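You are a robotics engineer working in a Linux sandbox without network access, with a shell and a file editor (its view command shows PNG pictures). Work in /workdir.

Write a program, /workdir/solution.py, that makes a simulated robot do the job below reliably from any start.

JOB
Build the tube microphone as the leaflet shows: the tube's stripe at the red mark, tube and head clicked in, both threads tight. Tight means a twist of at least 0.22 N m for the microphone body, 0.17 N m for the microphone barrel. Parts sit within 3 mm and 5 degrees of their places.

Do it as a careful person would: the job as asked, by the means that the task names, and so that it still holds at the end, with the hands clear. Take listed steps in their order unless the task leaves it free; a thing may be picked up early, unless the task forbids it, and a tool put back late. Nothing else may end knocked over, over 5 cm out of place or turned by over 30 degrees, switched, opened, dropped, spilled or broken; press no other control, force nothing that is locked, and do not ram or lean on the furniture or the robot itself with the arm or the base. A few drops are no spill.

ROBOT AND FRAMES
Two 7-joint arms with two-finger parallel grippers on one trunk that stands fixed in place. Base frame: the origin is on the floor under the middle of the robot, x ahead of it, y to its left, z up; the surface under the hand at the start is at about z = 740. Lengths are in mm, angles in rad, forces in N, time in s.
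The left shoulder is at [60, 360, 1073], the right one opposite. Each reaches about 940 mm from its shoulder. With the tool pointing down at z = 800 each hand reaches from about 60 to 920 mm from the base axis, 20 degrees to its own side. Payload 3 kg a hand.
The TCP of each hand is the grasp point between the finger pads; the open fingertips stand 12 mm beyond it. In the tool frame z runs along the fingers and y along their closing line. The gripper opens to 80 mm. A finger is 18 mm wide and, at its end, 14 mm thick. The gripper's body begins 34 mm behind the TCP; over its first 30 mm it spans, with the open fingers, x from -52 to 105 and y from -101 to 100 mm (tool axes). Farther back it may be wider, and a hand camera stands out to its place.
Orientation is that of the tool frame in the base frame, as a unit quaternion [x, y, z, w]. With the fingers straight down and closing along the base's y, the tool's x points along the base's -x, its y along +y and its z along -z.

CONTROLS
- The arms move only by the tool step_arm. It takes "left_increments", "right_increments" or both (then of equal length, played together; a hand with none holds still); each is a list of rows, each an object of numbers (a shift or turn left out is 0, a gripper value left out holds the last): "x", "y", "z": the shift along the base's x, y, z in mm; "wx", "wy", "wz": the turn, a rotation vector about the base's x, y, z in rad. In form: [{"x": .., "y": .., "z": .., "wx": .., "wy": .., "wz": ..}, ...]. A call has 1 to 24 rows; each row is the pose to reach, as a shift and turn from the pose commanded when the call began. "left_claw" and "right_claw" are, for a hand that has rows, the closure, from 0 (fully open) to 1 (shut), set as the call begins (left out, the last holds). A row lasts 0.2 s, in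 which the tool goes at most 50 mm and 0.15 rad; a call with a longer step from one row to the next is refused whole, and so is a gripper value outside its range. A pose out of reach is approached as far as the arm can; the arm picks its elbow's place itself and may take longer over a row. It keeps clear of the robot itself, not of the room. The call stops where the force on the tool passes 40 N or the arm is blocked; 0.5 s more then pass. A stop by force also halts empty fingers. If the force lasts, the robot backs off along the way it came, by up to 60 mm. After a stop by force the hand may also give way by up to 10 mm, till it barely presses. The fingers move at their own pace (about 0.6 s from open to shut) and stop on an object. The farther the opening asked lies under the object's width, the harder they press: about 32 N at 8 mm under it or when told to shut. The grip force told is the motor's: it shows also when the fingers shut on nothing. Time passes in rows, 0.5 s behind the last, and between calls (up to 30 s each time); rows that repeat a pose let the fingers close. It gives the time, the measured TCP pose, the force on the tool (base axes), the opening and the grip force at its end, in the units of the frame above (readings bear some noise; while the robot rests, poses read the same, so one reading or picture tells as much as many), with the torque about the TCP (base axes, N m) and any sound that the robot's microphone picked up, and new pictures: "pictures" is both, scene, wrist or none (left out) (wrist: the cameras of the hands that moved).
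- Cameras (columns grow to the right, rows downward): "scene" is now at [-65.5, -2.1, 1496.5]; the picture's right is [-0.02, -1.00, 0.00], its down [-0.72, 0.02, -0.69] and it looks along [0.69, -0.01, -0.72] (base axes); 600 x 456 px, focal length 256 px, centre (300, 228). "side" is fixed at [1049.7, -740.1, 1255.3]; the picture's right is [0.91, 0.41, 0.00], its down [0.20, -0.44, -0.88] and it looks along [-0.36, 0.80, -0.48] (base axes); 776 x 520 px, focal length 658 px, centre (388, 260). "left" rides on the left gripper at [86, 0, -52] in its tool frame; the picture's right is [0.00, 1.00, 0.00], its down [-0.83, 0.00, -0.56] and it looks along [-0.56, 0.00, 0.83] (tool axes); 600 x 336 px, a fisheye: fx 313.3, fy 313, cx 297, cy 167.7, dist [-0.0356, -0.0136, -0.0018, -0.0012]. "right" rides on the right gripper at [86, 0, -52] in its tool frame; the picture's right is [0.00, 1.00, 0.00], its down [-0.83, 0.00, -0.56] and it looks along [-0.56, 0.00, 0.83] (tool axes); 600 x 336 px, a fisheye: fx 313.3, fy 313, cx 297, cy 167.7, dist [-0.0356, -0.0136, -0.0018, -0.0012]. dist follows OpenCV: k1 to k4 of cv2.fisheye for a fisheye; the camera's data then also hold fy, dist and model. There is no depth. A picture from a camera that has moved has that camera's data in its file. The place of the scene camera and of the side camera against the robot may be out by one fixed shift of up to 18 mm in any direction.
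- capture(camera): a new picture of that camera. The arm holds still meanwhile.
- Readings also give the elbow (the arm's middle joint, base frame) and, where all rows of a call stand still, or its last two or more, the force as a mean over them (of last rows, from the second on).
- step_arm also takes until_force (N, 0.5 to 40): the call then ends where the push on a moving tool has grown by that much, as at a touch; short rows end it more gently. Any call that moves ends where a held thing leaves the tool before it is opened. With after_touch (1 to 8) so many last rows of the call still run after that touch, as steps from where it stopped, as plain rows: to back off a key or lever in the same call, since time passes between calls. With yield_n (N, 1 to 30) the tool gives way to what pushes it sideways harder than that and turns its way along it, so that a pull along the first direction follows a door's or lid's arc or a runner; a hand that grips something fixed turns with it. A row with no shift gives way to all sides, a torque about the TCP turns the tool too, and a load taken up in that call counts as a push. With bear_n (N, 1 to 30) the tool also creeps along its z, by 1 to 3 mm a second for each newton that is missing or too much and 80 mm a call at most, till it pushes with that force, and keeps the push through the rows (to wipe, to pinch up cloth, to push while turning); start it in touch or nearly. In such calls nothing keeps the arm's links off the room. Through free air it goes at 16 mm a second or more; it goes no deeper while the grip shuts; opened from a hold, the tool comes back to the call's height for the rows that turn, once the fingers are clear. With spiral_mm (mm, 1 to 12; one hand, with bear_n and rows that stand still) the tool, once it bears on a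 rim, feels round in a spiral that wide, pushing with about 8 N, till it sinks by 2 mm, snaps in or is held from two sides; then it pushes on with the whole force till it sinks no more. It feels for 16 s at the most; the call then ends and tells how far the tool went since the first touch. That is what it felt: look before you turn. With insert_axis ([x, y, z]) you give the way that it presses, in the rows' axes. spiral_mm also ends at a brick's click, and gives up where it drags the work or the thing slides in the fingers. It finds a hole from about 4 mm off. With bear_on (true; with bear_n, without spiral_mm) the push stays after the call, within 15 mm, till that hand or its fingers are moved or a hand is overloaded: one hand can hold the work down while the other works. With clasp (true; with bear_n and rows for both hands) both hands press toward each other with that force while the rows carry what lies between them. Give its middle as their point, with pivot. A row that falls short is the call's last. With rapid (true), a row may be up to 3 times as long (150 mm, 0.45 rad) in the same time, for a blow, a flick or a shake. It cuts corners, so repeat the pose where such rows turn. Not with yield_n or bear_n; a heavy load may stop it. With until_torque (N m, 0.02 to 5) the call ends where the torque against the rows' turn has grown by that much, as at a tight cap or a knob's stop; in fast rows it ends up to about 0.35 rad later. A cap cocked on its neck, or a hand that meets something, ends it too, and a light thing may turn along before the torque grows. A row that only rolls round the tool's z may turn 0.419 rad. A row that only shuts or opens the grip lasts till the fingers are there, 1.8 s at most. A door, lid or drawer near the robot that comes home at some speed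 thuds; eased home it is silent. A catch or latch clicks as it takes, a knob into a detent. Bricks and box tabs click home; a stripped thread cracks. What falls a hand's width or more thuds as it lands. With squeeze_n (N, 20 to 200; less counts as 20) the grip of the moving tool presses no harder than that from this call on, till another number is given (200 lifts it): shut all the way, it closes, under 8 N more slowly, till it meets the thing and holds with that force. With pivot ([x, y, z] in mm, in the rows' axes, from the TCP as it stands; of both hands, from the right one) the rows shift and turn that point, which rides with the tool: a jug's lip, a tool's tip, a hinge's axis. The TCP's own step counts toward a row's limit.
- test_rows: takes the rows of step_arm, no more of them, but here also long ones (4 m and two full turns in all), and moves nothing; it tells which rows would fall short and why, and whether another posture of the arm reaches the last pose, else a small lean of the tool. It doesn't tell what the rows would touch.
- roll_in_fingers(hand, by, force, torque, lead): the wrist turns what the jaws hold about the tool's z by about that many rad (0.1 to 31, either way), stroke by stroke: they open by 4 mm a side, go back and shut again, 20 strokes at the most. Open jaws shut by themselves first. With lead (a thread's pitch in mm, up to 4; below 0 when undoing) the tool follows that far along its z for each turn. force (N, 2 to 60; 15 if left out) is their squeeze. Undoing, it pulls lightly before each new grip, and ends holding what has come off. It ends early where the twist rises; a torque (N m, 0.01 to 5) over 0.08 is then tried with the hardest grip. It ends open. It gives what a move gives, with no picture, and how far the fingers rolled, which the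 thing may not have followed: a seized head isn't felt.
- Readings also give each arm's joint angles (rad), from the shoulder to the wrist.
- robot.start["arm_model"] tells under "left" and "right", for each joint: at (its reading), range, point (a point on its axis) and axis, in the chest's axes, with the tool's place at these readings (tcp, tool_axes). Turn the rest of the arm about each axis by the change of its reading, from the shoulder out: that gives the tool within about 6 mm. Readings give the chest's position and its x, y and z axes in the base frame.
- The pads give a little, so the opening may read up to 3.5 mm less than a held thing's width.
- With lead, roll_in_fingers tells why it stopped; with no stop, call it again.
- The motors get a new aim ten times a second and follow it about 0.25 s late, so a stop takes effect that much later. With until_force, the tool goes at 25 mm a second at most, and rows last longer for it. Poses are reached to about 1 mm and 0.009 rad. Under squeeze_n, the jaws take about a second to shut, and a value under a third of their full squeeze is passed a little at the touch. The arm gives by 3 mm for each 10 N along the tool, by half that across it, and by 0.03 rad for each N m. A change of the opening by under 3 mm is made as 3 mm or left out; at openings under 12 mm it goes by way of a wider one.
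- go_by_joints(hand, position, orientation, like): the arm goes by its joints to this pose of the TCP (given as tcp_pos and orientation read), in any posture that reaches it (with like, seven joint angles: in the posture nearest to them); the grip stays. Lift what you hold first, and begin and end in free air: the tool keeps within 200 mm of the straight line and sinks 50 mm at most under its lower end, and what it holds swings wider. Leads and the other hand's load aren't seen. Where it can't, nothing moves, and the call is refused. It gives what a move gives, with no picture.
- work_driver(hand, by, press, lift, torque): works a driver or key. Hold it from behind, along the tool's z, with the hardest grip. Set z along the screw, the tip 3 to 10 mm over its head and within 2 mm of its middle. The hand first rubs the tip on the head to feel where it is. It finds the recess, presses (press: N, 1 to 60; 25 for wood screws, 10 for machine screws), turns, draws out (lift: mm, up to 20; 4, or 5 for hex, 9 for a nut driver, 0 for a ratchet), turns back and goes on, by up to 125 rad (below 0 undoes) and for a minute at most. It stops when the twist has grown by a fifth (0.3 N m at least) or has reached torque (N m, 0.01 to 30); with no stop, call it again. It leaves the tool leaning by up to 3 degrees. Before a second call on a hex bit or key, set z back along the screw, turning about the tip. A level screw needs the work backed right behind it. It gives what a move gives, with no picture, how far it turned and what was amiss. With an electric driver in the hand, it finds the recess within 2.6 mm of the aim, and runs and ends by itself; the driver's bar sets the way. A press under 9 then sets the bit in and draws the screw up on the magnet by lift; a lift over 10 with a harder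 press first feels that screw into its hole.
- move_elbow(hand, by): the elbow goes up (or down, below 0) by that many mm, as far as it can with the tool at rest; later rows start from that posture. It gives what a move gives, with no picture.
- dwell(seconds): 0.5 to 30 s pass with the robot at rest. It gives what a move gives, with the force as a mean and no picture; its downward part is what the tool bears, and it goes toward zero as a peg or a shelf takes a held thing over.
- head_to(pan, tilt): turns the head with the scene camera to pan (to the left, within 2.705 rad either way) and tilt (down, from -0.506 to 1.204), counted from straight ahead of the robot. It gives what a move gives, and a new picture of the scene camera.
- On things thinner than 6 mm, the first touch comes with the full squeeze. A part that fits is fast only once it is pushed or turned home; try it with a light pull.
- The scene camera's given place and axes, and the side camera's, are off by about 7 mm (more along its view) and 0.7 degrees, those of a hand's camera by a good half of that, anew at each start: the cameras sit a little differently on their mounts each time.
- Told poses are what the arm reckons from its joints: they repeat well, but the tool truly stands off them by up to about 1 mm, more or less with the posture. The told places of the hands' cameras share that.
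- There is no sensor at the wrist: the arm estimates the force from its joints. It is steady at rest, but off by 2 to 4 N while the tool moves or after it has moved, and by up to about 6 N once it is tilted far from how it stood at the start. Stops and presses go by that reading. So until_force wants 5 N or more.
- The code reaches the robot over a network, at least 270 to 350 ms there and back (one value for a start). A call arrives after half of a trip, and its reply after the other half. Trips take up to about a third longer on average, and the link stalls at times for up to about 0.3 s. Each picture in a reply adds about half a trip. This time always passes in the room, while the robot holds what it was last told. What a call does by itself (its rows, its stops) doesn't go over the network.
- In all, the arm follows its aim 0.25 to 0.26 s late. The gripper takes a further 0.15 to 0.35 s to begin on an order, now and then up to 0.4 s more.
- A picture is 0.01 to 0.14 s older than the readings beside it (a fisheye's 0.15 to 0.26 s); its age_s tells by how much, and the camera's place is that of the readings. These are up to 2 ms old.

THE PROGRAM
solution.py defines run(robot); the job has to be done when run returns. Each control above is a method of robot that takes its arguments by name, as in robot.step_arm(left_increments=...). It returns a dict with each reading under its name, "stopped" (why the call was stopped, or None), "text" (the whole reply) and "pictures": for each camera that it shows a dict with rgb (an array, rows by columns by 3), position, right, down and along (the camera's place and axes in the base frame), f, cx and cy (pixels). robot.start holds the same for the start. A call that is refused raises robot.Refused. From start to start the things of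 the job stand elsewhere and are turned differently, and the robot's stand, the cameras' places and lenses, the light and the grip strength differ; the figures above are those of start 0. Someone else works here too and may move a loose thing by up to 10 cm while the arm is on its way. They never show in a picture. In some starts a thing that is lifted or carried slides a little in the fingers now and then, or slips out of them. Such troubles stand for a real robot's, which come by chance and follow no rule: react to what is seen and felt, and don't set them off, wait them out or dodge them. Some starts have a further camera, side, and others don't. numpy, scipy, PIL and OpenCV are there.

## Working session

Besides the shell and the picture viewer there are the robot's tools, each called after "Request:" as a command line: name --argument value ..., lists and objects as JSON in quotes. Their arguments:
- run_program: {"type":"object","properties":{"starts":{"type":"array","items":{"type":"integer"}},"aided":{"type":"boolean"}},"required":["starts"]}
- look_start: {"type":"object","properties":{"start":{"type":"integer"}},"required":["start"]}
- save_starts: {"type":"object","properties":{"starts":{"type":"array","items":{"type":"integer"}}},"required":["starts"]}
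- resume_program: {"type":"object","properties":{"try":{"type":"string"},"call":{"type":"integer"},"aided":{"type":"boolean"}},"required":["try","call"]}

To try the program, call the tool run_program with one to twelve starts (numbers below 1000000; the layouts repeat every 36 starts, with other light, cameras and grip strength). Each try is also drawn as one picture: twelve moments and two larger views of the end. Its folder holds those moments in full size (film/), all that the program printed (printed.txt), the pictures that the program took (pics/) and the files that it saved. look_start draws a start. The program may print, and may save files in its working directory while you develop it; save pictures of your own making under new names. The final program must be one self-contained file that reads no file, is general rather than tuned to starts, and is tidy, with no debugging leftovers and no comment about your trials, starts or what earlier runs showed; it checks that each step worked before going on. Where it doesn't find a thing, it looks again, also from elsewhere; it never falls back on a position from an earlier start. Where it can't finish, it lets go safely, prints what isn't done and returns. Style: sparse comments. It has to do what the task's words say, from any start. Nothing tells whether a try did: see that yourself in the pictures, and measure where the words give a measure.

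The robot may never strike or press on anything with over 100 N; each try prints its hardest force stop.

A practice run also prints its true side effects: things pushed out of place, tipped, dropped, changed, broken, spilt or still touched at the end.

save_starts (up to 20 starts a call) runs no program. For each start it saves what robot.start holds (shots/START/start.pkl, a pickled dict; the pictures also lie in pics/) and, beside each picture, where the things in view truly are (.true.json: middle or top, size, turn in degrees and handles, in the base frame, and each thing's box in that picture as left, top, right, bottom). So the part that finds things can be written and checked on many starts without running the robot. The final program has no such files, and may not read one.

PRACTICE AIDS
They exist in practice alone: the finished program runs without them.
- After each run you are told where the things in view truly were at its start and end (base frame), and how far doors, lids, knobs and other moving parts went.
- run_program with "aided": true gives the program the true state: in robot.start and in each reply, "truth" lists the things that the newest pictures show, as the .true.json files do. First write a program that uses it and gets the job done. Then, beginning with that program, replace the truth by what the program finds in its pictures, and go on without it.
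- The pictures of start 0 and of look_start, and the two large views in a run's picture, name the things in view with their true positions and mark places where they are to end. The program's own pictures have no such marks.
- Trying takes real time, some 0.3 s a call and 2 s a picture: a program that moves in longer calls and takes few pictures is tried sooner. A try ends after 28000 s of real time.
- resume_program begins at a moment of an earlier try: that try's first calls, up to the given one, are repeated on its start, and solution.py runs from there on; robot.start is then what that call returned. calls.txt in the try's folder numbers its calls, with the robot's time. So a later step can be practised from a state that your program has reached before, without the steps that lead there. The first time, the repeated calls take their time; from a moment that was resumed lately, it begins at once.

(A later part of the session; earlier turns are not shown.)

```bash
cd /workdir; ls; ls dev | head -100; cat dev/main_z.py; cat dev/build.sh; wc -l solution.py dev/[a-k]_*.py
```

```text
__pycache__
dev
pics
runs
shots
solution.py
start0
ED.py
T1.py
T391.py
T391b.py
Tbias.py
Tbias2.py
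Tcarry.py
Tcol.py
Tcolour.py
Tcp.py
Tdbg.py
Tdrift.py
Tf4.py
Tfalse.py
Tfar.py
Tfind.py
Tflip.py
Tload.py
Tmount.py
Tmount2.py
Tmoved.py
Tmulti.py
Tperch.py
Tperch2.py
Tpics.py
Tput.py
Tq.py
Tr.py
Tring.py
Tring2.py
Tseek.py
Tsh.py
Tslide.py
Tslide2.py
Tstand.py
Tstripe.py
Tstripe2.py
Tstripe3.py
Tstripe4.py
Tstripe5.py
Tstripe6.py
Tstuck.py
Tsurvey.py
Tsw2.py
Tsw3.py
Tswing.py
Ttmp.py
Ttop.py
Ttube.py
Twash.py
Twash2.py
Tway.py
Tway2.py
Twide.py
Twide2.py
Twide3.py
Tyaw.py
Tyaw2.py
a_head.py
all.sh
b_solids.py
base0.py
build.sh
c_fit.py
d_parts.py
dv.py
e_find.py
ev.py
f_arm.py
g_rig.py
h_scout.py
headings.pkl
i_hands.py
j_site.py
k_build.py
kin0.py
lg.sh
main.py
main_a.py
main_b.py
main_close.py
main_full.py
main_r.py
main_survey.py
main_x.py
main_y.py
main_z.py
mock.py
mont.py
mounts.pkl
off.py
old
old2
old3
old4
old5
old6
old7
old8
old9
# recovery test: the harness itself lets parts go from a few centimetres up
def run(robot):
    job = Builder(robot)
    R = np.random.default_rng(int(robot.start['left_tcp_pos'][0]*10))
    todo = {'body', str(R.choice(['washer', 'ring', 'barrel', 'head']))}
    take = Builder.take
    def dropping(job, name, users):
        hand = take(job, name, users)
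        if name in todo:
            todo.discard(name)
            at = job.at[hand]
            paths = [[moved(at @ spin(Z, a) @ spin(Y, R.choice([-1, 1]) * R.uniform(0.6, 0.9)), (*R.normal(0, 25, 2), TABLE + 85 + END_GRIP[name][0] - at[2, 3]))] for a in YAWS]
            try: job.go(hand, paths, R.uniform(0, 1, len(paths)))
            except Trouble as e: print('no tilt', e); return hand
            del job.held[hand]
            job.jaws(hand, 80); job.call('dwell', seconds=2)
            raise Trouble(f'TEST DROP of the {name}')
        return hand
    Builder.take = dropping
    try:
        for action in (job.build, job.empty, job.unload, job.withdraw):
            try: action()
            except SETBACKS as trouble: print(f"Stopped: {trouble}.")
        missing = [name for name in SEATS if name not in job.built]
        print(f"Not fitted: {', '.join(missing)}." if missing else "The microphone is built.")
    finally: dump()
#!/bin/bash
# usage: build.sh main.py   (with debug layer);  build.sh  (final)
cd /workdir
if [ -n "$1" ]; then cat dev/[a-y]_*.py dev/z_debug.py "$@" > solution.py; else cat dev/[a-y]_*.py > solution.py; fi
python3 -m py_compile solution.py
  2249 solution.py
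    99 dev/a_head.py
   162 dev/b_solids.py
   175 dev/c_fit.py
    71 dev/d_parts.py
   174 dev/e_find.py
   117 dev/f_arm.py
   265 dev/g_rig.py
   193 dev/h_scout.py
   358 dev/i_hands.py
   153 dev/j_site.py
   348 dev/k_build.py
  4364 total
```

```bash
cd /workdir/dev; cat k_build.py j_site.py
```

```text
# ---------------------------------------------------------------- building

# How far above its seat a part may stand once it has entered, before it is pushed or screwed home.
ENTERED = {"washer": 4, "body": 8.5, "tube": 6.5, "ring": 9, "barrel": 9, "head": 8, "shield": 4}
CLICKS = ("tube", "head")
# Where the fingertips can press on a part: its top, and their opening.
TOPS = {"washer": (14, 20), "tube": (58, 0), "ring": (12, 31), "head": (24.6, 0), "shield": (220, 0)}
RING_DROP = 30  # pinched, the ring is oval and would jam on the glass; let go this high, it slides down by itself
THREADED = {"ring": RING_DROP + 4, "washer": 20}  # this low, they are round the tube or the stud, and can't fall off
TWIST = {"body": 0.35, "barrel": 0.27}
DEGREES = np.radians(np.arange(360))
AROUND = np.c_[np.cos(DEGREES), np.sin(DEGREES), 0 * DEGREES]


def peak(profile):
    """Angle and height of the highest narrow peak in a profile round a circle."""
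    best = sum(np.roll(profile, k) for k in range(-3, 4)).argmax()
    near = np.arange(-12, 13)
    values = np.roll(profile, -best)[near]
    weights = np.maximum(values - values.max() / 2, 1e-9)
    return np.radians(best + weights @ near / weights.sum()), values.max()


def wall(view, T, radius, low, high):
    """Pixels round a cylinder's wall, by degree and height, and how squarely each degree faces the camera."""
    points = put(T, radius * AROUND[:, None] + np.linspace(low, high, 11)[:, None] * Z)
    return view.project(points), (unit(view.eye - points[:, 5]) * (AROUND @ T[:3, :3].T)).sum(1)


def ring_at(view, T):
    view.cast = light_at(view, T[:3, 3])
    pixels, facing = wall(view, T, 19.5, 2, 10)
    return sample(likeness(view, "red"), pixels[facing > facing.max() - 0.3]).mean() > 0.38


def base_profile(view, T):
    """Paleness round the tube's base, masked where it is turned away, and the degree that faces the camera."""
    pixels, facing = wall(view, T, 16.4, 3, 13)
    pale = np.percentile(sample(view.logs, pixels)[..., 1:].mean(-1), 25, axis=1)
    return np.ma.array(pale - np.median(pale[facing > 0.4]), mask=facing <= 0.4), facing.argmax()


def stripe_in(profiles, fronts):
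    """The stripe is a narrow pale band that turns with the tube, while glints stay put. Its two edges place it."""
    profiles = np.ma.array(profiles)
    smooth = np.mean([np.roll(profiles.data, k, 1) for k in range(-2, 3)], axis=0)
    bands = np.ma.array(smooth - (np.roll(smooth, 12, 1) + np.roll(smooth, -12, 1)) / 2, mask=profiles.mask)
    glints = np.ma.median(np.ma.array([np.roll(band, -front) for band, front in zip(bands, fronts)]), 0)
    turning = (bands - np.ma.array([np.roll(glints, front) for front in fronts])).mean(0).filled(0)
    near, pale = abs(wrap(DEGREES - DEGREES[turning.argmax()])) < 0.15, np.ma.exp(profiles)
    rise = (np.roll(pale, -1, 1) - np.roll(pale, 1, 1)).filled(0).sum(0)
    return peak((np.roll(rise, 6) - np.roll(rise, -6)) * near)[0], turning.max()


class Builder(Planner):
    def set_on(self, hand):
        """Lines the held part up over its seat, and lowers it till it has entered."""
        name, grip = self.held[hand]
        entry = SEATS[name][2]
        yaws = {"tube": (0,), "shield": (0, np.pi)}.get(name, YAWS)
        goal = lambda yaw, lift: moved(self.seat(name) @ spin(Z, yaw) @ inv(self.held[hand][1]), lift * Z)
        self.park(OTHER[hand])
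        paths = [[goal(yaw, lift) for lift in (entry + 30, entry, 0)] for yaw in yaws]
        scores, postures = self.plan(hand, paths, self.widths[hand] + PLAY, skip=(name,))
        if scores.max() == -np.inf:
            raise Trouble(f"the {hand} arm can't set the {name} on")
        best = np.argmax(scores - (name in THREADS) * 0.1 * abs(postures[:, 6] - self.arms[hand].middle))
        yaw = yaws[best]
        self.travel(hand, postures[best])
        for lift in (entry + 12, entry + 5, entry + 5):
            view = self.check_load(hand)
            self.sight_work(view, [(view.tool @ self.held[hand][1], SHAPES[name])])
            self.glide(hand, goal(yaw, lift), 40)
        self.step(hand, goal(yaw, RING_DROP if name == "ring" else -2), 15, until_force=7)
        highest = THREADED.get(name, ENTERED[name])
        if name != "ring":
            self.feel_in(hand, goal(yaw, -2), highest)
        if self.height(hand) > highest or name == "barrel" and not self.snapped:
            self.makeshift |= name == "washer"  # held by its edge, it may have swung
            self.glide(hand, goal(yaw, entry + 20), 30)
            raise Trouble(f"the {name} doesn't go on")

    def feel_in(self, hand, goal, highest):
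        """Goes on with a part that has touched early: straight down if it only grazed, else round its rim."""
        for _ in range(2):
            if self.height(hand) > highest:
                self.step(hand, goal, 8, until_force=10)
        if self.height(hand) > highest:
            self.step(hand, self.at[hand], rest=2, bear_n=10, spiral_mm=3, insert_axis=[0, 0, -1])

    def height(self, hand):
        """How far the held part is above its seat."""
        name, grip = self.held[hand]
        return (self.told(hand) @ grip)[2, 3] - self.seat(name)[2, 3]

    def click_in(self, hand, name):
        for force, speed in ((24, 4), (31, 4), (37, 4), (40, 15)):
            if not self.snapped:
                self.step(hand, moved(self.at[hand], -(ENTERED[name] + 0.3 * force) * Z), speed, until_force=force)
        if not self.snapped:
            self.glide(hand, moved(self.at[hand], 35 * Z), 30)
            raise Trouble(f"the {name} doesn't click in")

    def tamp(self, name):
        """Presses a part that has entered home with the fingertips. Tells which hand did it."""
        top, opening = TOPS[name]
        goal = lambda yaw, lift: self.seat(name) @ grasp(top + 12 + lift, yaw)
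        paths = [[goal(yaw, lift) for lift in (ENTERED[name] + 50, 3)] for yaw in YAWS]
        hand = max(self.empty_hands(), key=lambda hand: self.plan(hand, paths, opening, skip=(OTHER[hand], name))[0].max())
        self.park(OTHER[hand])
        self.jaws(hand, opening)
        yaw = YAWS[self.go(hand, paths, skip=(name,))]
        self.sight_work(self.look(hand))
        self.glide(hand, goal(yaw, SEATS[name][2] + 6))
        self.step(hand, goal(yaw, -5), 15, until_force=10)
        if name in CLICKS:
            self.click_in(hand, name)
        self.glide(hand, goal(yaw, 50))
        self.jaws(hand, 80)
        return hand

    def twist(self, hand):
        """Turns the tool on a little, and gives the torque about it."""
        self.step(hand, self.at[hand] @ spin(Z, 0.028), rest=1)
        return self.reading[f"{hand}_moment"][2]

    def tighten(self, hand, squeeze):
        """Tells whether a twist well over the one asked for was reached. Single readings are too noisy for that."""
        arm = self.arms[hand]
        back = min(arm.side * (self.joints(hand)[6] - arm.middle) + 1.2, 0)
        self.glide(hand, rolled_like(shift(*self.at[hand][:3, 3]) @ DOWN, self.at[hand]) @ spin(Z, back))
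        idle, twists = np.mean([self.twist(hand) for _ in range(5)]), [0] * 6
        self.jaws(hand, 0, squeeze)
        tight = False
        while not tight and len(twists) < 30:
            twists.append(self.twist(hand) - idle)
            tight = min(twists[-2:]) > 0.5 or np.mean(twists[-3:]) > 0.43 or np.mean(twists[-6:]) > 0.36
        self.jaws(hand, self.widths[hand] + PLAY)
        return tight

    def screw_on(self, hand):
        name, grip = self.held.pop(hand)
        self.things[name] = rolled_like(self.seat(name), self.at[hand] @ grip)
        for turns, squeeze in ((2.5, 25), (2.5, 25), (1, 32), (1, 200), (1, 25)):  # a harder grip shakes the reading
            stopped = self.call("roll_in_fingers", hand=hand, by=2 * np.pi * turns, force=15, torque=TWIST[name], lead=1.5)["stopped"]
            self.at[hand] = self.told(hand)
            if (stopped or turns == 1) and self.tighten(hand, squeeze):
                return
        self.let_go(hand)
        raise Trouble(f"the {name} doesn't get tight")

    def roll_range(self, hand):
        """The least and the greatest angle that the wrist has room to roll to."""
        arm, q = self.arms[hand], self.joints(hand)
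        Q = line(np.r_[q[:6], arm.low[6] + 0.15], np.r_[q[:6], arm.high[6] - 0.15], 0.1)
        blocked = Q[self.clearance(hand, Q, self.opening(hand), self.held[hand]) < 0, 6]
        return max(blocked[blocked < q[6]] + 0.1, default=Q[0, 6]), min(blocked[blocked > q[6]] - 0.1, default=Q[-1, 6])

    def inspect(self, hand):
        """Turns the held part before the other hand's camera, to learn its tilt and where the tube's stripe is."""
        if gap(*self.at.values()) > 200:
            self.face(hand)
        else:
            self.check_load(hand)
        (name, grip), now = self.held[hand], self.joints(hand)[6]
        near, far = sorted(self.roll_range(hand), key=lambda end: abs(end - now))
        views = []
        for roll in np.linspace(near, far, 9) if name == "tube" else [np.clip(far, now - np.pi / 2, now + np.pi / 2)]:
            self.swing(hand, np.r_[self.joints(hand)[:6], roll])
            views.append(self.watch(hand))
        swing = swing_in(views[::2], name, grip)
        poses = [held_in(view, name, spin(Y, swing) @ grip)[0] for view in views]
        tilts = [rotvec((inv(view.holder) @ T @ inv(grip))[:3, :3])[1] for view, T in zip(views, poses)]
        grip = spin(Y, np.average(tilts, weights=[(view.holder[:3, 1] @ view.tool[:3, 2]) ** 2 for view in views])) @ grip
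        self.held[hand] = name, grip
        if swing:
            self.makeshift = True
            raise Trouble(f"the {name} has swung in the fingers")
        if name == "tube":
            angle, strength = stripe_in(*zip(*map(base_profile, views, poses)))
            if strength < 0.42:
                raise Trouble("the tube's stripe isn't to be seen")
            self.held[hand] = name, grip @ spin(Z, angle)

    def find_mark(self, view):
        """Sets the built body's x through its red mark."""
        T, others = self.things["body"], self.known("body")
        T, _ = fit(SHAPES["body"], T, [view], (2, 2, 1, 1e-4, 1e-4, 1e-4), others=others)
        points = put(T, AROUND[:, None] * np.linspace(13, 18, 6)[:, None] + MARK_TOP * Z)
        redness = (sample(view.logs, view.project(points)) @ (1, -1, 0)).mean(1)
        angle, strength = peak(redness - np.median(redness))
        if strength < 0.2:
            raise Trouble("the body's red mark isn't to be seen")
        self.things["body"], _ = fit(SHAPES["body"], T @ spin(Z, angle), [view], (1, 1, 0.5, 1e-4, 1e-4, 0.03),
                                     others=others)

    def stands_at(self, name, view):
        """How far above its seat the picture shows a part that isn't held; infinite if it hasn't entered."""
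        self.sight_work(view)
        seat = rolled_like(self.seat(name), self.things.get(name, UPRIGHT)) if name in ROUND else self.seat(name)
        T, share = max((fit(SHAPES[name], moved(seat, lift * Z), [view], (1, 1, 1.5, 0.01, 0.01, 1e-4), others=self.known(name))
                        for lift in range(0, int(ENTERED[name]) + 1, 4)), key=second)
        height = T[2, 3] - seat[2, 3]
        there = height > -4 and (name != "ring" or ring_at(view, T))
        return height if there and self.note(name, T, share, 0.52 if name in THREADS else 0.38) else np.inf

    def fit_new(self, name):
        """Brings a part from the table to its seat. Tells which hand did it."""
        users = self.users(name) or self.users(name, 0, np.max)
        if not users:
            raise FootMoved("the foot is out of reach")
        hand = self.take(name, users)
        if name in SIDE_GRIP and name in ROUND:
            self.inspect(hand)
        self.set_on(hand)
        if name in THREADS:
            self.screw_on(hand)
        elif name in CLICKS:
            self.click_in(hand, name)
        elif name != "ring":
            self.step(hand, moved(self.at[hand], -(self.height(hand) + 8) * Z), 8, until_force=10)
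        cocked = name == "washer" and self.height(hand) > ENTERED[name]
        self.let_go(hand)
        return self.tamp(name) if cocked else hand

    def fit_again(self, name):
        """Drives home a part that has entered its seat. Tells which hand did it."""
        if name not in THREADS:
            return self.tamp(name)
        choice = self.best_grasp(name, HANDS)
        if not choice or not self.pick(name, choice):
            raise Trouble(f"no hand can take hold of the {name} again")
        self.screw_on(choice.hand)
        self.let_go(choice.hand)
        return choice.hand

    def add(self, name):
        """Takes one step of the leaflet, from wherever the part is by now."""
        if name == "barrel" and not self.snapped:  # the tube was heard to come out
            self.empty()
            self.tamp("tube")
        entered = name in self.things and gap(self.things[name], self.seat(name)) < ENTERED[name]
        view = self.look(self.fit_again(name) if entered else self.fit_new(name))
        if self.stands_at(name, view) > (ENTERED[name] if entered else 4.5):  # driven home twice, touch outweighs sight
            raise Trouble(f"the {name} doesn't sit in its place")
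        if name == "body":
            self.find_mark(view)
        if name == "barrel":
            self.snapped = False  # from here on the sounds are the head's
        if name == "shield" and not self.snapped:
            self.tamp("head")
        self.built.append(name)

    def find_work(self, *others):
        last = self.things["foot"]
        on_foot = {part: inv(last) @ self.things[part] for part in self.built}
        self.find(["foot", *others])
        foot = self.things.setdefault("foot", last)
        self.things.update({part: foot @ T for part, T in on_foot.items()})

    def on_seat(self, name):
        view = self.peer(put(self.seat(name), END_GRIP[name][0] * Z), 70)
        return self.stands_at(name, view) < np.inf

    def pluck_ring(self):
        """Feels for a ring that is cocked on the tube's top, and lifts it off. Tells whether it was there."""
        hand, (height, width) = self.users("ring", 0, np.max)[0], END_GRIP["ring"]
        places = lambda: moved(self.seat("ring"), (RING_DROP - 4) * Z) @ ROLLS
        self.things.pop("ring", None)
        self.park(OTHER[hand])
        self.jaws(hand, 60)
        best = self.go(hand, [backed(T @ grasp(height), 70, 0) for T in places()])
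        self.sight_work(self.look(hand))
        try:
            self.close_in(hand, "ring", grasp(height), width, places()[best])
        except Trouble:
            return False
        self.makeshift = True
        self.glide(hand, moved(self.at[hand], 45 * Z), 20)
        return True

    def regroup(self, name, doubt_foot):
        """Finds out where things are after a step that failed."""
        last = [*self.at.values(), *([self.things[name]] if name in self.things else [])]
        by_seat = name in SEATS and min(np.hypot(*(T - self.seat(name))[:2, 3]) for T in last) < 40
        for hand in self.empty_hands():
            path = backed(self.at[hand], 0, 50)
            if self.at[hand][2, 3] < TABLE + 150 and self.plan(hand, [path[1:]], self.opening(hand), from_here=True)[0][0] > -np.inf:
                self.glide(hand, path[1])
            if self.held:
                self.park(hand)
        if name == "foot":
            return self.find_work(*LOOSE)
        if doubt_foot:
            self.find_work()
            if name == "washer":
                self.place_foot()
        if self.held or by_seat and (self.on_seat(name) or name == "ring" and self.pluck_ring()):
            return
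        views = self.find(["rack", "shield"] if name == "shield" else [part for part in LOOSE if part not in self.built])
        if name in ("washer", "body"):
            self.confirm("tube", views)
        if not self.confirm(name, views) and not by_seat and not self.on_seat(name) and name == "ring":
            self.pluck_ring()

    def persist(self, name, action, attempts):
        """Repeats a step till it has worked. Tells whether it has."""
        trouble = None
        for attempt in range(attempts):
            self.caution, self.whim = 1.0, 0.3 if trouble else 0.0
            self.makeshift |= attempt % 3 == 2
            try:
                if trouble:
                    self.regroup(name, isinstance(trouble, FootMoved) or attempt == 3)
                action()
                return True
            except SETBACKS as caught:
                trouble = caught
                print(f"Trouble with the {name}: {trouble}.")
        return False

    def build(self):
        self.survey()
        self.persist("foot", self.place_foot, 4)
        for name in SEATS:
            if not self.persist(name, lambda: self.add(name), 8):
                raise Trouble(f"the {name} couldn't be put in place")

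    def unload(self):
        for hand in list(self.held):
            self.lower(hand)

    def withdraw(self):
        for hand in HANDS:
            self.park(hand)


def run(robot):
    job = Builder(robot)
    for action in (job.build, job.empty, job.unload, job.withdraw):
        try:
            action()
        except SETBACKS as trouble:
            print(f"Stopped: {trouble}.")
    missing = [name for name in SEATS if name not in job.built]
    print(f"Not fitted: {', '.join(missing)}." if missing else "The microphone is built.")


# ---------------------------------------------------------------- choosing where to build

# What each part sits on, where, and how far above that it enters.
SEATS = {"washer": ("foot", STUD, 25), "body": ("foot", STUD @ shift(z=14), 11), "tube": ("body", shift(z=48), 14),
         "ring": ("tube", shift(z=16), 42), "barrel": ("body", shift(z=26), 80), "head": ("barrel", shift(z=140.4), 10),
         "shield": ("foot", SLOT @ shift(z=-18), 18)}
SOLE = lattice(np.linspace(-85, 85, 9), np.linspace(-55, 55, 6), (8,), 0)[:, :3]
MAT = Box((330, 900), (-380, 380), (0, 2 * TABLE))


def soles(poses):
    return SOLE @ poses[:, :3, :3].mT + poses[:, None, :3, 3]


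def foot_grasps(handle, height, width, closing):
    return [Grasp(handle @ grasp(height + 5 * abs(lean), closing + flip, lean), width, 1.5 * abs(lean))
            for flip in (0, np.pi) for lean in (0, -0.25, 0.25, -0.5, 0.5)]


def swivel(x, angle):
    return shift(x) @ spin(Z, angle) @ shift(-x)


# The heavy foot slips unless it is dragged along the fingers' closing line: lengthwise, or sideways, which swivels it.
Drag = namedtuple("Drag", "grasps stride cost")
DRAGS = [*(Drag(foot_grasps(SLOT, -4, 26, 0), swivel(-72, angle), 0.2) for angle in (-0.15, 0.15)),
         *(Drag(foot_grasps(SLOT, -4, 18, np.pi / 2), shift(length), 0.2) for length in (-18, 18)),
         *(Drag(foot_grasps(STUD, 14, 10, 0), swivel(122, angle), 0.35) for angle in (-0.12, 0.12)),
         Drag(foot_grasps(STUD, 14, 10, np.pi / 2), shift(-18), 0.3)]
Leg = namedtuple("Leg", "drag way")
LIFT = 3  # keeps the foot's edge from digging in


class Planner(Hands):
    def seat(self, name):
        base, offset, _ = SEATS[name]
        return self.things[base] @ offset

    def users(self, name, least=0.5, judge=np.min):
        """The hands that reach the seat of this part well enough, judged over all the ways they may be turned."""
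        def rate(hand, base, yaws, heights):
            paths = [[self.things["foot"] @ base @ grasp(height, yaw) for height in heights] for yaw in yaws]
            return self.plan(hand, paths, 80, skip=(OTHER[hand], "foot", name, *LOOSE))[0]

        if name == "shield":
            return [hand for hand in HANDS if rate(hand, SLOT, YAWS[6::12], (260, 195)).max() > least + 0.5]
        return [hand for hand in HANDS if judge(rate(hand, STUD, YAWS[::2], (245, 120, 15))) > least]

    def beyond(self, hand, points):
        return np.clip(np.hypot(*(points - self.arms[hand].shoulder).T[:2]) - 740, 0, 60)

    def detours(self, foot):
        """How many parts would have to be moved before they can be used, with the foot at this pose."""
        kept, self.things = self.things, {**self.things, "foot": foot}
        users = self.users("body", 1)
        setters = users and self.users("shield", 1)
        if setters:
            shield = self.best_grasp("shield", setters)
            count = int(shield.grasp.width == SIDE_GRIP["shield"][1]) if shield else 3
            for name in SEATS:
                if name in LOOSE and name in kept and not self.best_grasp(name, users):
                    count += 4 if gap(kept[name], foot) < 250 and not self.spare_grasp(name) else 1
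                self.things[name] = self.seat(name)
        else:  # of no use, but nearer is a step on the way
            count = 20 + min(self.beyond(hand, (foot @ STUD)[:3, 3]) for hand in HANDS) / 20
        self.things = kept
        return count

    def foot_way(self, start, drag, strides=12):
        """The poses that a drag takes the foot through, as far as it stays on the mat and clear of everything."""
        way = start @ np.array([np.linalg.matrix_power(drag.stride, k) for k in range(strides + 1)])
        points = soles(way)
        rooms = np.min([-MAT.distance(points), *(shape.distance(put(inv(T), points)) for T, shape in self.known("foot"))], axis=-1)
        clear = rooms > np.minimum(rooms[:, :1] - 1, 4 + 10 * self.caution)
        return way[np.logical_and.accumulate(clear.all(0))]

    def foot_legs(self, start):
        ways = [Leg(drag, self.foot_way(start, drag)) for drag in DRAGS]
        return [Leg(drag, way[:end + 1]) for drag, way in ways for end in range(1, len(way))]

    def foot_grasp(self, drag, way):
        options, opening = [], drag.grasps[0].width + PLAY
        paths = [[*backed(way[0] @ g.pose, 80, 0), *way[2::2] @ g.pose, *backed(way[-1] @ g.pose, 0, 60)] for g in drag.grasps]
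        for hand in HANDS:
            scores, postures = self.plan(hand, paths, opening, skip=(OTHER[hand], "foot"))
            options += [(Choice(hand, g, opening, q), score - g.cost)
                        for score, g, q in zip(scores, drag.grasps, postures) if score > -np.inf]
        return max(options, key=second)[0] if options else None

    def foot_courses(self):
        """Courses of one or two legs that end at different sites, the likeliest first, each with its cost."""
        firsts = [leg for leg in self.foot_legs(self.things["foot"]) if self.foot_grasp(*leg)]
        courses = [[leg] for leg in firsts] + [[leg, then] for leg in firsts for then in self.foot_legs(leg.way[-1])]
        if not courses:
            return
        costs = np.array([sum(drag.cost + 0.01 * len(way) for drag, way in course) for course in courses])
        sites = np.array([course[-1].way[-1] for course in courses])
        studs, slots = (sites @ STUD)[:, :3, 3], (sites @ SLOT)[:, :3, 3]
        merit = (np.minimum(self.room(soles(sites), "foot").min(1), 40) + 0.6 * np.minimum(self.room(studs, "foot"), 150)
                 - sum(self.beyond(hand, studs) for hand in HANDS)
                 - self.beyond("left" if self.things["rack"][1, 3] > 0 else "right", slots))
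        for thrift in (20, 60, 150) * 12:
            k = np.argmax(merit - thrift * costs)
            apart = np.linalg.norm(sites[:, :3, 3] - sites[k, :3, 3], axis=1) + 40 * (1 - sites[:, :3, 0] @ sites[k, :3, 0])
            if merit[k] > -np.inf and self.foot_grasp(*courses[k][-1]):
                merit[apart < 25] = -np.inf
                yield courses[k], costs[k]
            else:
                merit[apart < 10] = -np.inf

    def foot_course(self):
        """The legs that bring the foot to a better site, if there is one."""
        self.caution = 1.0
        needed = sum(name in self.things and not self.best_grasp(name, HANDS) for name in LOOSE)
        least, best = self.detours(self.things["foot"]), []
        for caution, enough in ((1.0, needed), (0.5, needed + 3)):
            self.caution = caution
            for course, cost in self.foot_courses() if least > enough else ():
                cost += self.detours(course[-1].way[-1]) if cost + needed < least else np.inf
                if cost < least:
                    least, best = cost, course
        return best

    def drag_foot(self, drag, strides):
        self.caution = 0.3  # less than the course was planned with
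        choice = self.foot_grasp(drag, self.foot_way(self.things["foot"], drag, strides))
        if not choice or not self.pick("foot", choice):
            return False
        hand, G = choice.hand, choice.grasp.pose
        self.things["foot"] = self.at[hand] @ inv(G)
        try:
            for T in self.foot_way(self.things["foot"], drag, strides):
                stopped = self.step(hand, moved(T @ G, LIFT * Z), 40)
                self.things["foot"] = level(self.at[hand] @ inv(G))
                if stopped:
                    raise Trouble(stopped)
        finally:
            self.held.pop(hand, None)
            self.jaws(hand, choice.opening)
            self.let_go(hand)
        self.sight_work(self.look(hand), pivot=shift(*G[:3, 3]), doubt=0.5)
        return True

    def place_foot(self):
        """Brings the foot to where the hands can build on it."""
        for _ in range(5):
            course = self.foot_course()
            if not course:
                return
            self.empty()
            all(self.drag_foot(drag, len(way) - 1) for drag, way in course)
```

```bash
cd /workdir/dev; cat h_scout.py; cat a_head.py
```

```text
# ---------------------------------------------------------------- keeping track of the things

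STATIONS = (((430, 340), (430, 40), (730, 40), (730, 340)), ((580, 480), (380, 190), (590, 190), (800, 190)))
YAWS = np.linspace(0, 2 * np.pi, 24, endpoint=False)
LOOSE = ("ring", "barrel", "body", "tube", "head", "washer")
RACKED = shift(-62, 0, 2)
STANDING = (4, 4, 0.1, 0.003, 0.003, 0.02)
ON_PLATE = Box((-78, 78), (-48, 48), (0, PLATE + 15))
RULED_OUT = Group(Cone(0, 50, 60))


def grasp(height, yaw=0.0, lean=0.0):
    """A tool pose in a part's frame. It leans about the closing line; -pi/2 puts the camera by the lower end."""
    return spin(Z, yaw) @ shift(z=height) @ DOWN @ spin(Y, lean)


def backed(T, *distances):
    return [T @ shift(z=-distance) for distance in distances]


def aim(eye, target, right):
    """The tool pose that puts the hand's camera at the eye, looking at the target."""
    z = unit(np.subtract(target, eye))
    x = unit(right - z * (right @ z))
    return pose(eye, np.c_[x, np.cross(z, x), z]) @ inv(CAMERA)


def level(T):
    """The pose set flat on the table."""
    return shift(*T[:2, 3], TABLE) @ spin(Z, bearing(T[:, 0]))


def rolled_like(T, model):
    """The pose turned about its own z to lie nearest to the model."""
    twist = T[:3, :3].T @ model[:3, :3]
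    return T @ spin(Z, np.arctan2(twist[1, 0] - twist[0, 1], twist[0, 0] + twist[1, 1]))


class Scout(Rig):
    def known(self, *but):
        return [(T, SHAPES[name]) for name, T in self.things.items() if name not in but]

    def room(self, points, *but):
        """Distance of the points from the nearest thing."""
        return np.min([shape.distance(put(inv(T), points)) for T, shape in self.known(*but)], axis=0)

    def note(self, name, T, quality, doubt):
        if quality > doubt:
            self.things[name] = T
        return quality > doubt

    def perched(self, name, T):
        """Whether a part at this pose rests or leans on the foot."""
        if name not in ROUND or "foot" not in self.things:
            return False
        return ON_PLATE.distance(put(inv(self.things["foot"]) @ T, BULK[name][:, :3])).min() < 0

    def search(self, name, views, last):
        return Search(name, views, self.known(name), self.perched(name, last))

    def on_plate(self, name, views):
        search, foot = Search(name, views, self.known(), perched=True), self.things["foot"]
        if name != "washer":
            return search.best(foot[:2, 3] - 110, foot[:2, 3] + 110)
        places = [foot @ shift(x, y, PLATE) for x in range(-72, 73, 24) for y in range(-48, 49, 24)]  # black on black
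        fits = [fit(SHAPES[name], T, views, (10, 10, 0.1, 1e-4, 1e-4, 1e-4), others=search.others) for T in places]
        return search.settle(max(fits, key=second)[0])

    def locate(self, name, views, on_foot, ruled_out=()):
        """The best pose for a thing on the table, or else on the foot."""
        T, quality = Search(name, views, [*self.known(), *ruled_out]).best()
        other = self.on_plate(name, views) if on_foot and name in ROUND and quality < 0.45 else (T, 0)
        return other if other[1] > max(quality + 0.08, 0.38) else (T, quality)

    def empty_hands(self):
        return [hand for hand in HANDS if hand not in self.held]

    def overview(self, stations):
        """Pictures of the whole table from both hands, taken high above it."""
        views = []
        for hand in self.empty_hands():
            self.park(OTHER[hand])
            for x, y in stations:
                eye = np.array([x, y * self.arms[hand].side, 1160.0])
                near = x < 600
                self.go(hand, [[aim(eye, (x + 90 if near else x - 10, 0.94 * eye[1], TABLE), Y if near else -Y)]])
                views.append(self.look(hand))
            if self.casts[hand] is None:
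                own = views[-len(stations):]
                self.casts[hand], self.mounts[hand] = mat_colour(own), find_mount(own)
                for view in own:
                    view.cast = self.casts[hand]
        return views

    def find(self, names):
        """Finds these things anew, from more places if need be. Gives the pictures."""
        views, last = [], {name: self.things[name] for name in names if name in self.things and name != "shield"}
        for stations, doubt in zip(STATIONS, (0.3, 0.2)):
            views += self.overview(stations)
            self.things = {name: T for name, T in self.things.items() if name not in names}
            for name in last:
                self.note(name, *self.search(name, views, last[name]).settle(last[name]), 0.4)
            for name in names:
                if name == "shield" and "rack" in self.things:
                    racked = [fit(SHAPES[name], T, views, STANDING) for T in self.things["rack"] @ ENDS @ RACKED]
                    self.note(name, *max(racked, key=second), doubt + 0.05)
                if name not in self.things:
                    self.note(name, *self.locate(name, views, "foot" not in names), doubt + 0.1 * (name == "shield"))
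            if all(name in self.things for name in names):
                break
        return views

    def confirm(self, name, views):
        """Looks closely at a part that was found from afar, and if it isn't there, at the next likeliest places."""
        first, ruled_out = self.things.get(name), []
        while name in self.things:
            T = self.things[name]
            with suppress(Trouble):
                if name not in ROUND or self.spot(name, self.peer(put(T, MIDDLE.get(name, 0) * Z), distance=110)):
                    return True
            del self.things[name]
            ruled_out.append((level(T), RULED_OUT))
            if len(ruled_out) < 4:
                self.note(name, *self.locate(name, views, True, ruled_out), 0.18)
        if first is not None:
            self.things[name] = first
        return False

    def survey(self):
        for hand in HANDS:
            self.jaws(hand, 80)
            self.glide(hand, moved(self.at[hand], max(1110 - self.at[hand][2, 3], 0) * Z))
        views = self.find(("leaflet", "rack", "shield", "foot", *LOOSE))
        for name in ("leaflet", "rack", "foot"):
            if name not in self.things:
                raise Trouble(f"the {name} isn't to be seen")
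        upright = [(T, SHAPES[name]) for name, T in self.things.items()
                   if name in ("foot", "rack", "ring", "body", "washer") and T[2, 2] > 0.99]
        for hand in HANDS:
            self.mounts[hand] = find_mount([view for view in views if view.hand == hand], upright)
        self.fence_off(Search("foot", views, self.known()))
        self.confirm("tube", views)  # from afar its glass hardly shows, nor so which way it lies

    def fence_off(self, search):
        """Keeps the arms out of what lies beyond the sides of the mat."""
        for side in (-1, 1):
            ys = side * np.arange(380, 800, 10)
            ground = np.stack(np.meshgrid(np.arange(450, 900, 15), ys, [TABLE], indexing="ij"), -1)[:, :, 0]
            beyond = ys[np.median(search.presence("mat", ground), axis=0) < 0.2]
            if len(beyond):
                self.fences.append(Box((200, 1300), sorted((beyond[0] + 10 * side, 1500 * side)), (0, 1010)))

    def peer(self, point, distance=90):
        """A close picture of a point, from the hand that gets there best."""
        slants = [(yaw, lean) for yaw in YAWS[::2] for lean in (0, -0.3, 0.3, -0.6)]
        paths = [backed(shift(*point) @ grasp(0, *slant), distance) for slant in slants]
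        costs = np.abs(slants)[:, 1]
        hand = max(self.empty_hands(), key=lambda hand: (self.plan(hand, paths, 80, skip=(OTHER[hand],))[0] - costs).max())
        self.park(OTHER[hand])
        self.go(hand, paths, costs)
        return self.look(hand)

    def sight_work(self, view, others=(), pivot=STUD, doubt=0.35):
        """Moves the foot, and what is built on it, to where the picture shows them."""
        foot, others = self.things["foot"], [*others, *self.known(*self.built)]
        work = Group(*[Placed(inv(foot) @ self.things[name], solid) for name in self.built for solid in SHAPES[name].solids])
        frame = level(foot) @ pivot
        settle = lambda yaw, *freedom: fit(work, frame @ spin(Z, yaw) @ inv(pivot), [view], freedom, frame, others)
        T, share = settle(0, 3, 3, 0.3, 1e-4, 1e-4, 0.02)
        if share < 0.55:
            other = max((settle(yaw, 5, 5, 0.3, 1e-4, 1e-4, 0.12) for yaw in np.arange(-2, 3) / 4), key=second)
            T, share = other if other[1] > max(share + 0.1, 0.55) else (T, share)
        if share < doubt:
            raise FootMoved("the foot isn't where it was")
        for name in self.built:
            self.things[name] = T @ inv(foot) @ self.things[name]

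    def spot(self, name, view):
        """Looks for a part on the table near its last place. Tells whether it is there."""
        last = self.things[name]
        view.cast = light_at(view, last[:3, 3])
        search = self.search(name, [view], last)
        T, quality = search.settle(last)
        for radius, doubt in ((40, 0.45), (130, 0.3)):
            if quality < doubt:
                other = search.best(last[:2, 3] - radius, last[:2, 3] + radius)
                T, quality = other if other[1] > quality + 0.1 else (T, quality)
        if name == "barrel":  # its two ends look much alike
            other = search.settle(search.swung(T, 2)[-1])
            T, quality = other if other[1] > quality + 0.08 else (T, quality)
        return self.note(name, T, quality, 0.25)
"""Builds the tube microphone. Lengths are in mm, angles in rad, poses are 4x4 matrices."""
import re
from collections import namedtuple
from contextlib import suppress
from functools import cached_property

import cv2
import numpy as np
from scipy.spatial.transform import Rotation

TABLE = 740.0
HANDS = ("left", "right")
OTHER = {"left": "right", "right": "left"}
X, Y, Z = np.eye(3)


class Trouble(Exception):
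    """A step did not work."""


class Refusal(Trouble):
    """The robot did not accept a call."""


class FootMoved(Trouble):
    """The foot is not where it was last seen."""


SETBACKS = (Trouble, LookupError, ValueError)  # the last two come of pictures that show nothing to fit to


def second(pair):
    return pair[1]


# ---------------------------------------------------------------- geometry

def unit(v):
    return v / np.linalg.norm(v, axis=-1, keepdims=True)


def turn(vector):
    return Rotation.from_rotvec(np.array(vector, float)).as_matrix()


def rotvec(matrix):
    return Rotation.from_matrix(matrix).as_rotvec()


def pose(place=(0, 0, 0), axes=np.eye(3)):
    T = np.eye(4)
    T[:3, :3], T[:3, 3] = axes, place
    return T


def shift(x=0.0, y=0.0, z=0.0):
    return pose((x, y, z))


def spin(axis, angle):
    return pose(axes=turn(axis * angle))


def inv(T):
    return np.linalg.inv(T)


def put(T, points):
    return np.asarray(points, float) @ T[:3, :3].T + T[:3, 3]


def moved(T, by):
    return shift(*by) @ T


def bearing(v):
    return np.arctan2(v[1], v[0])


def wrap(angle):
    return (angle + np.pi) % (2 * np.pi) - np.pi


def between(a, b):
    return np.arccos(np.clip(np.dot(unit(a), unit(b)), -1, 1))


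def gap(A, B):
    return np.linalg.norm(A[:3, 3] - B[:3, 3])


def blend(A, B, share):
    return pose(A[:3, 3] + share * (B[:3, 3] - A[:3, 3]), turn(share * rotvec(B[:3, :3] @ A[:3, :3].T)) @ A[:3, :3])


def line(a, b, step):
    count = max(2, int(np.ceil(np.linalg.norm(np.subtract(b, a)) / step)) + 1)
    return np.linspace(a, b, count)
```

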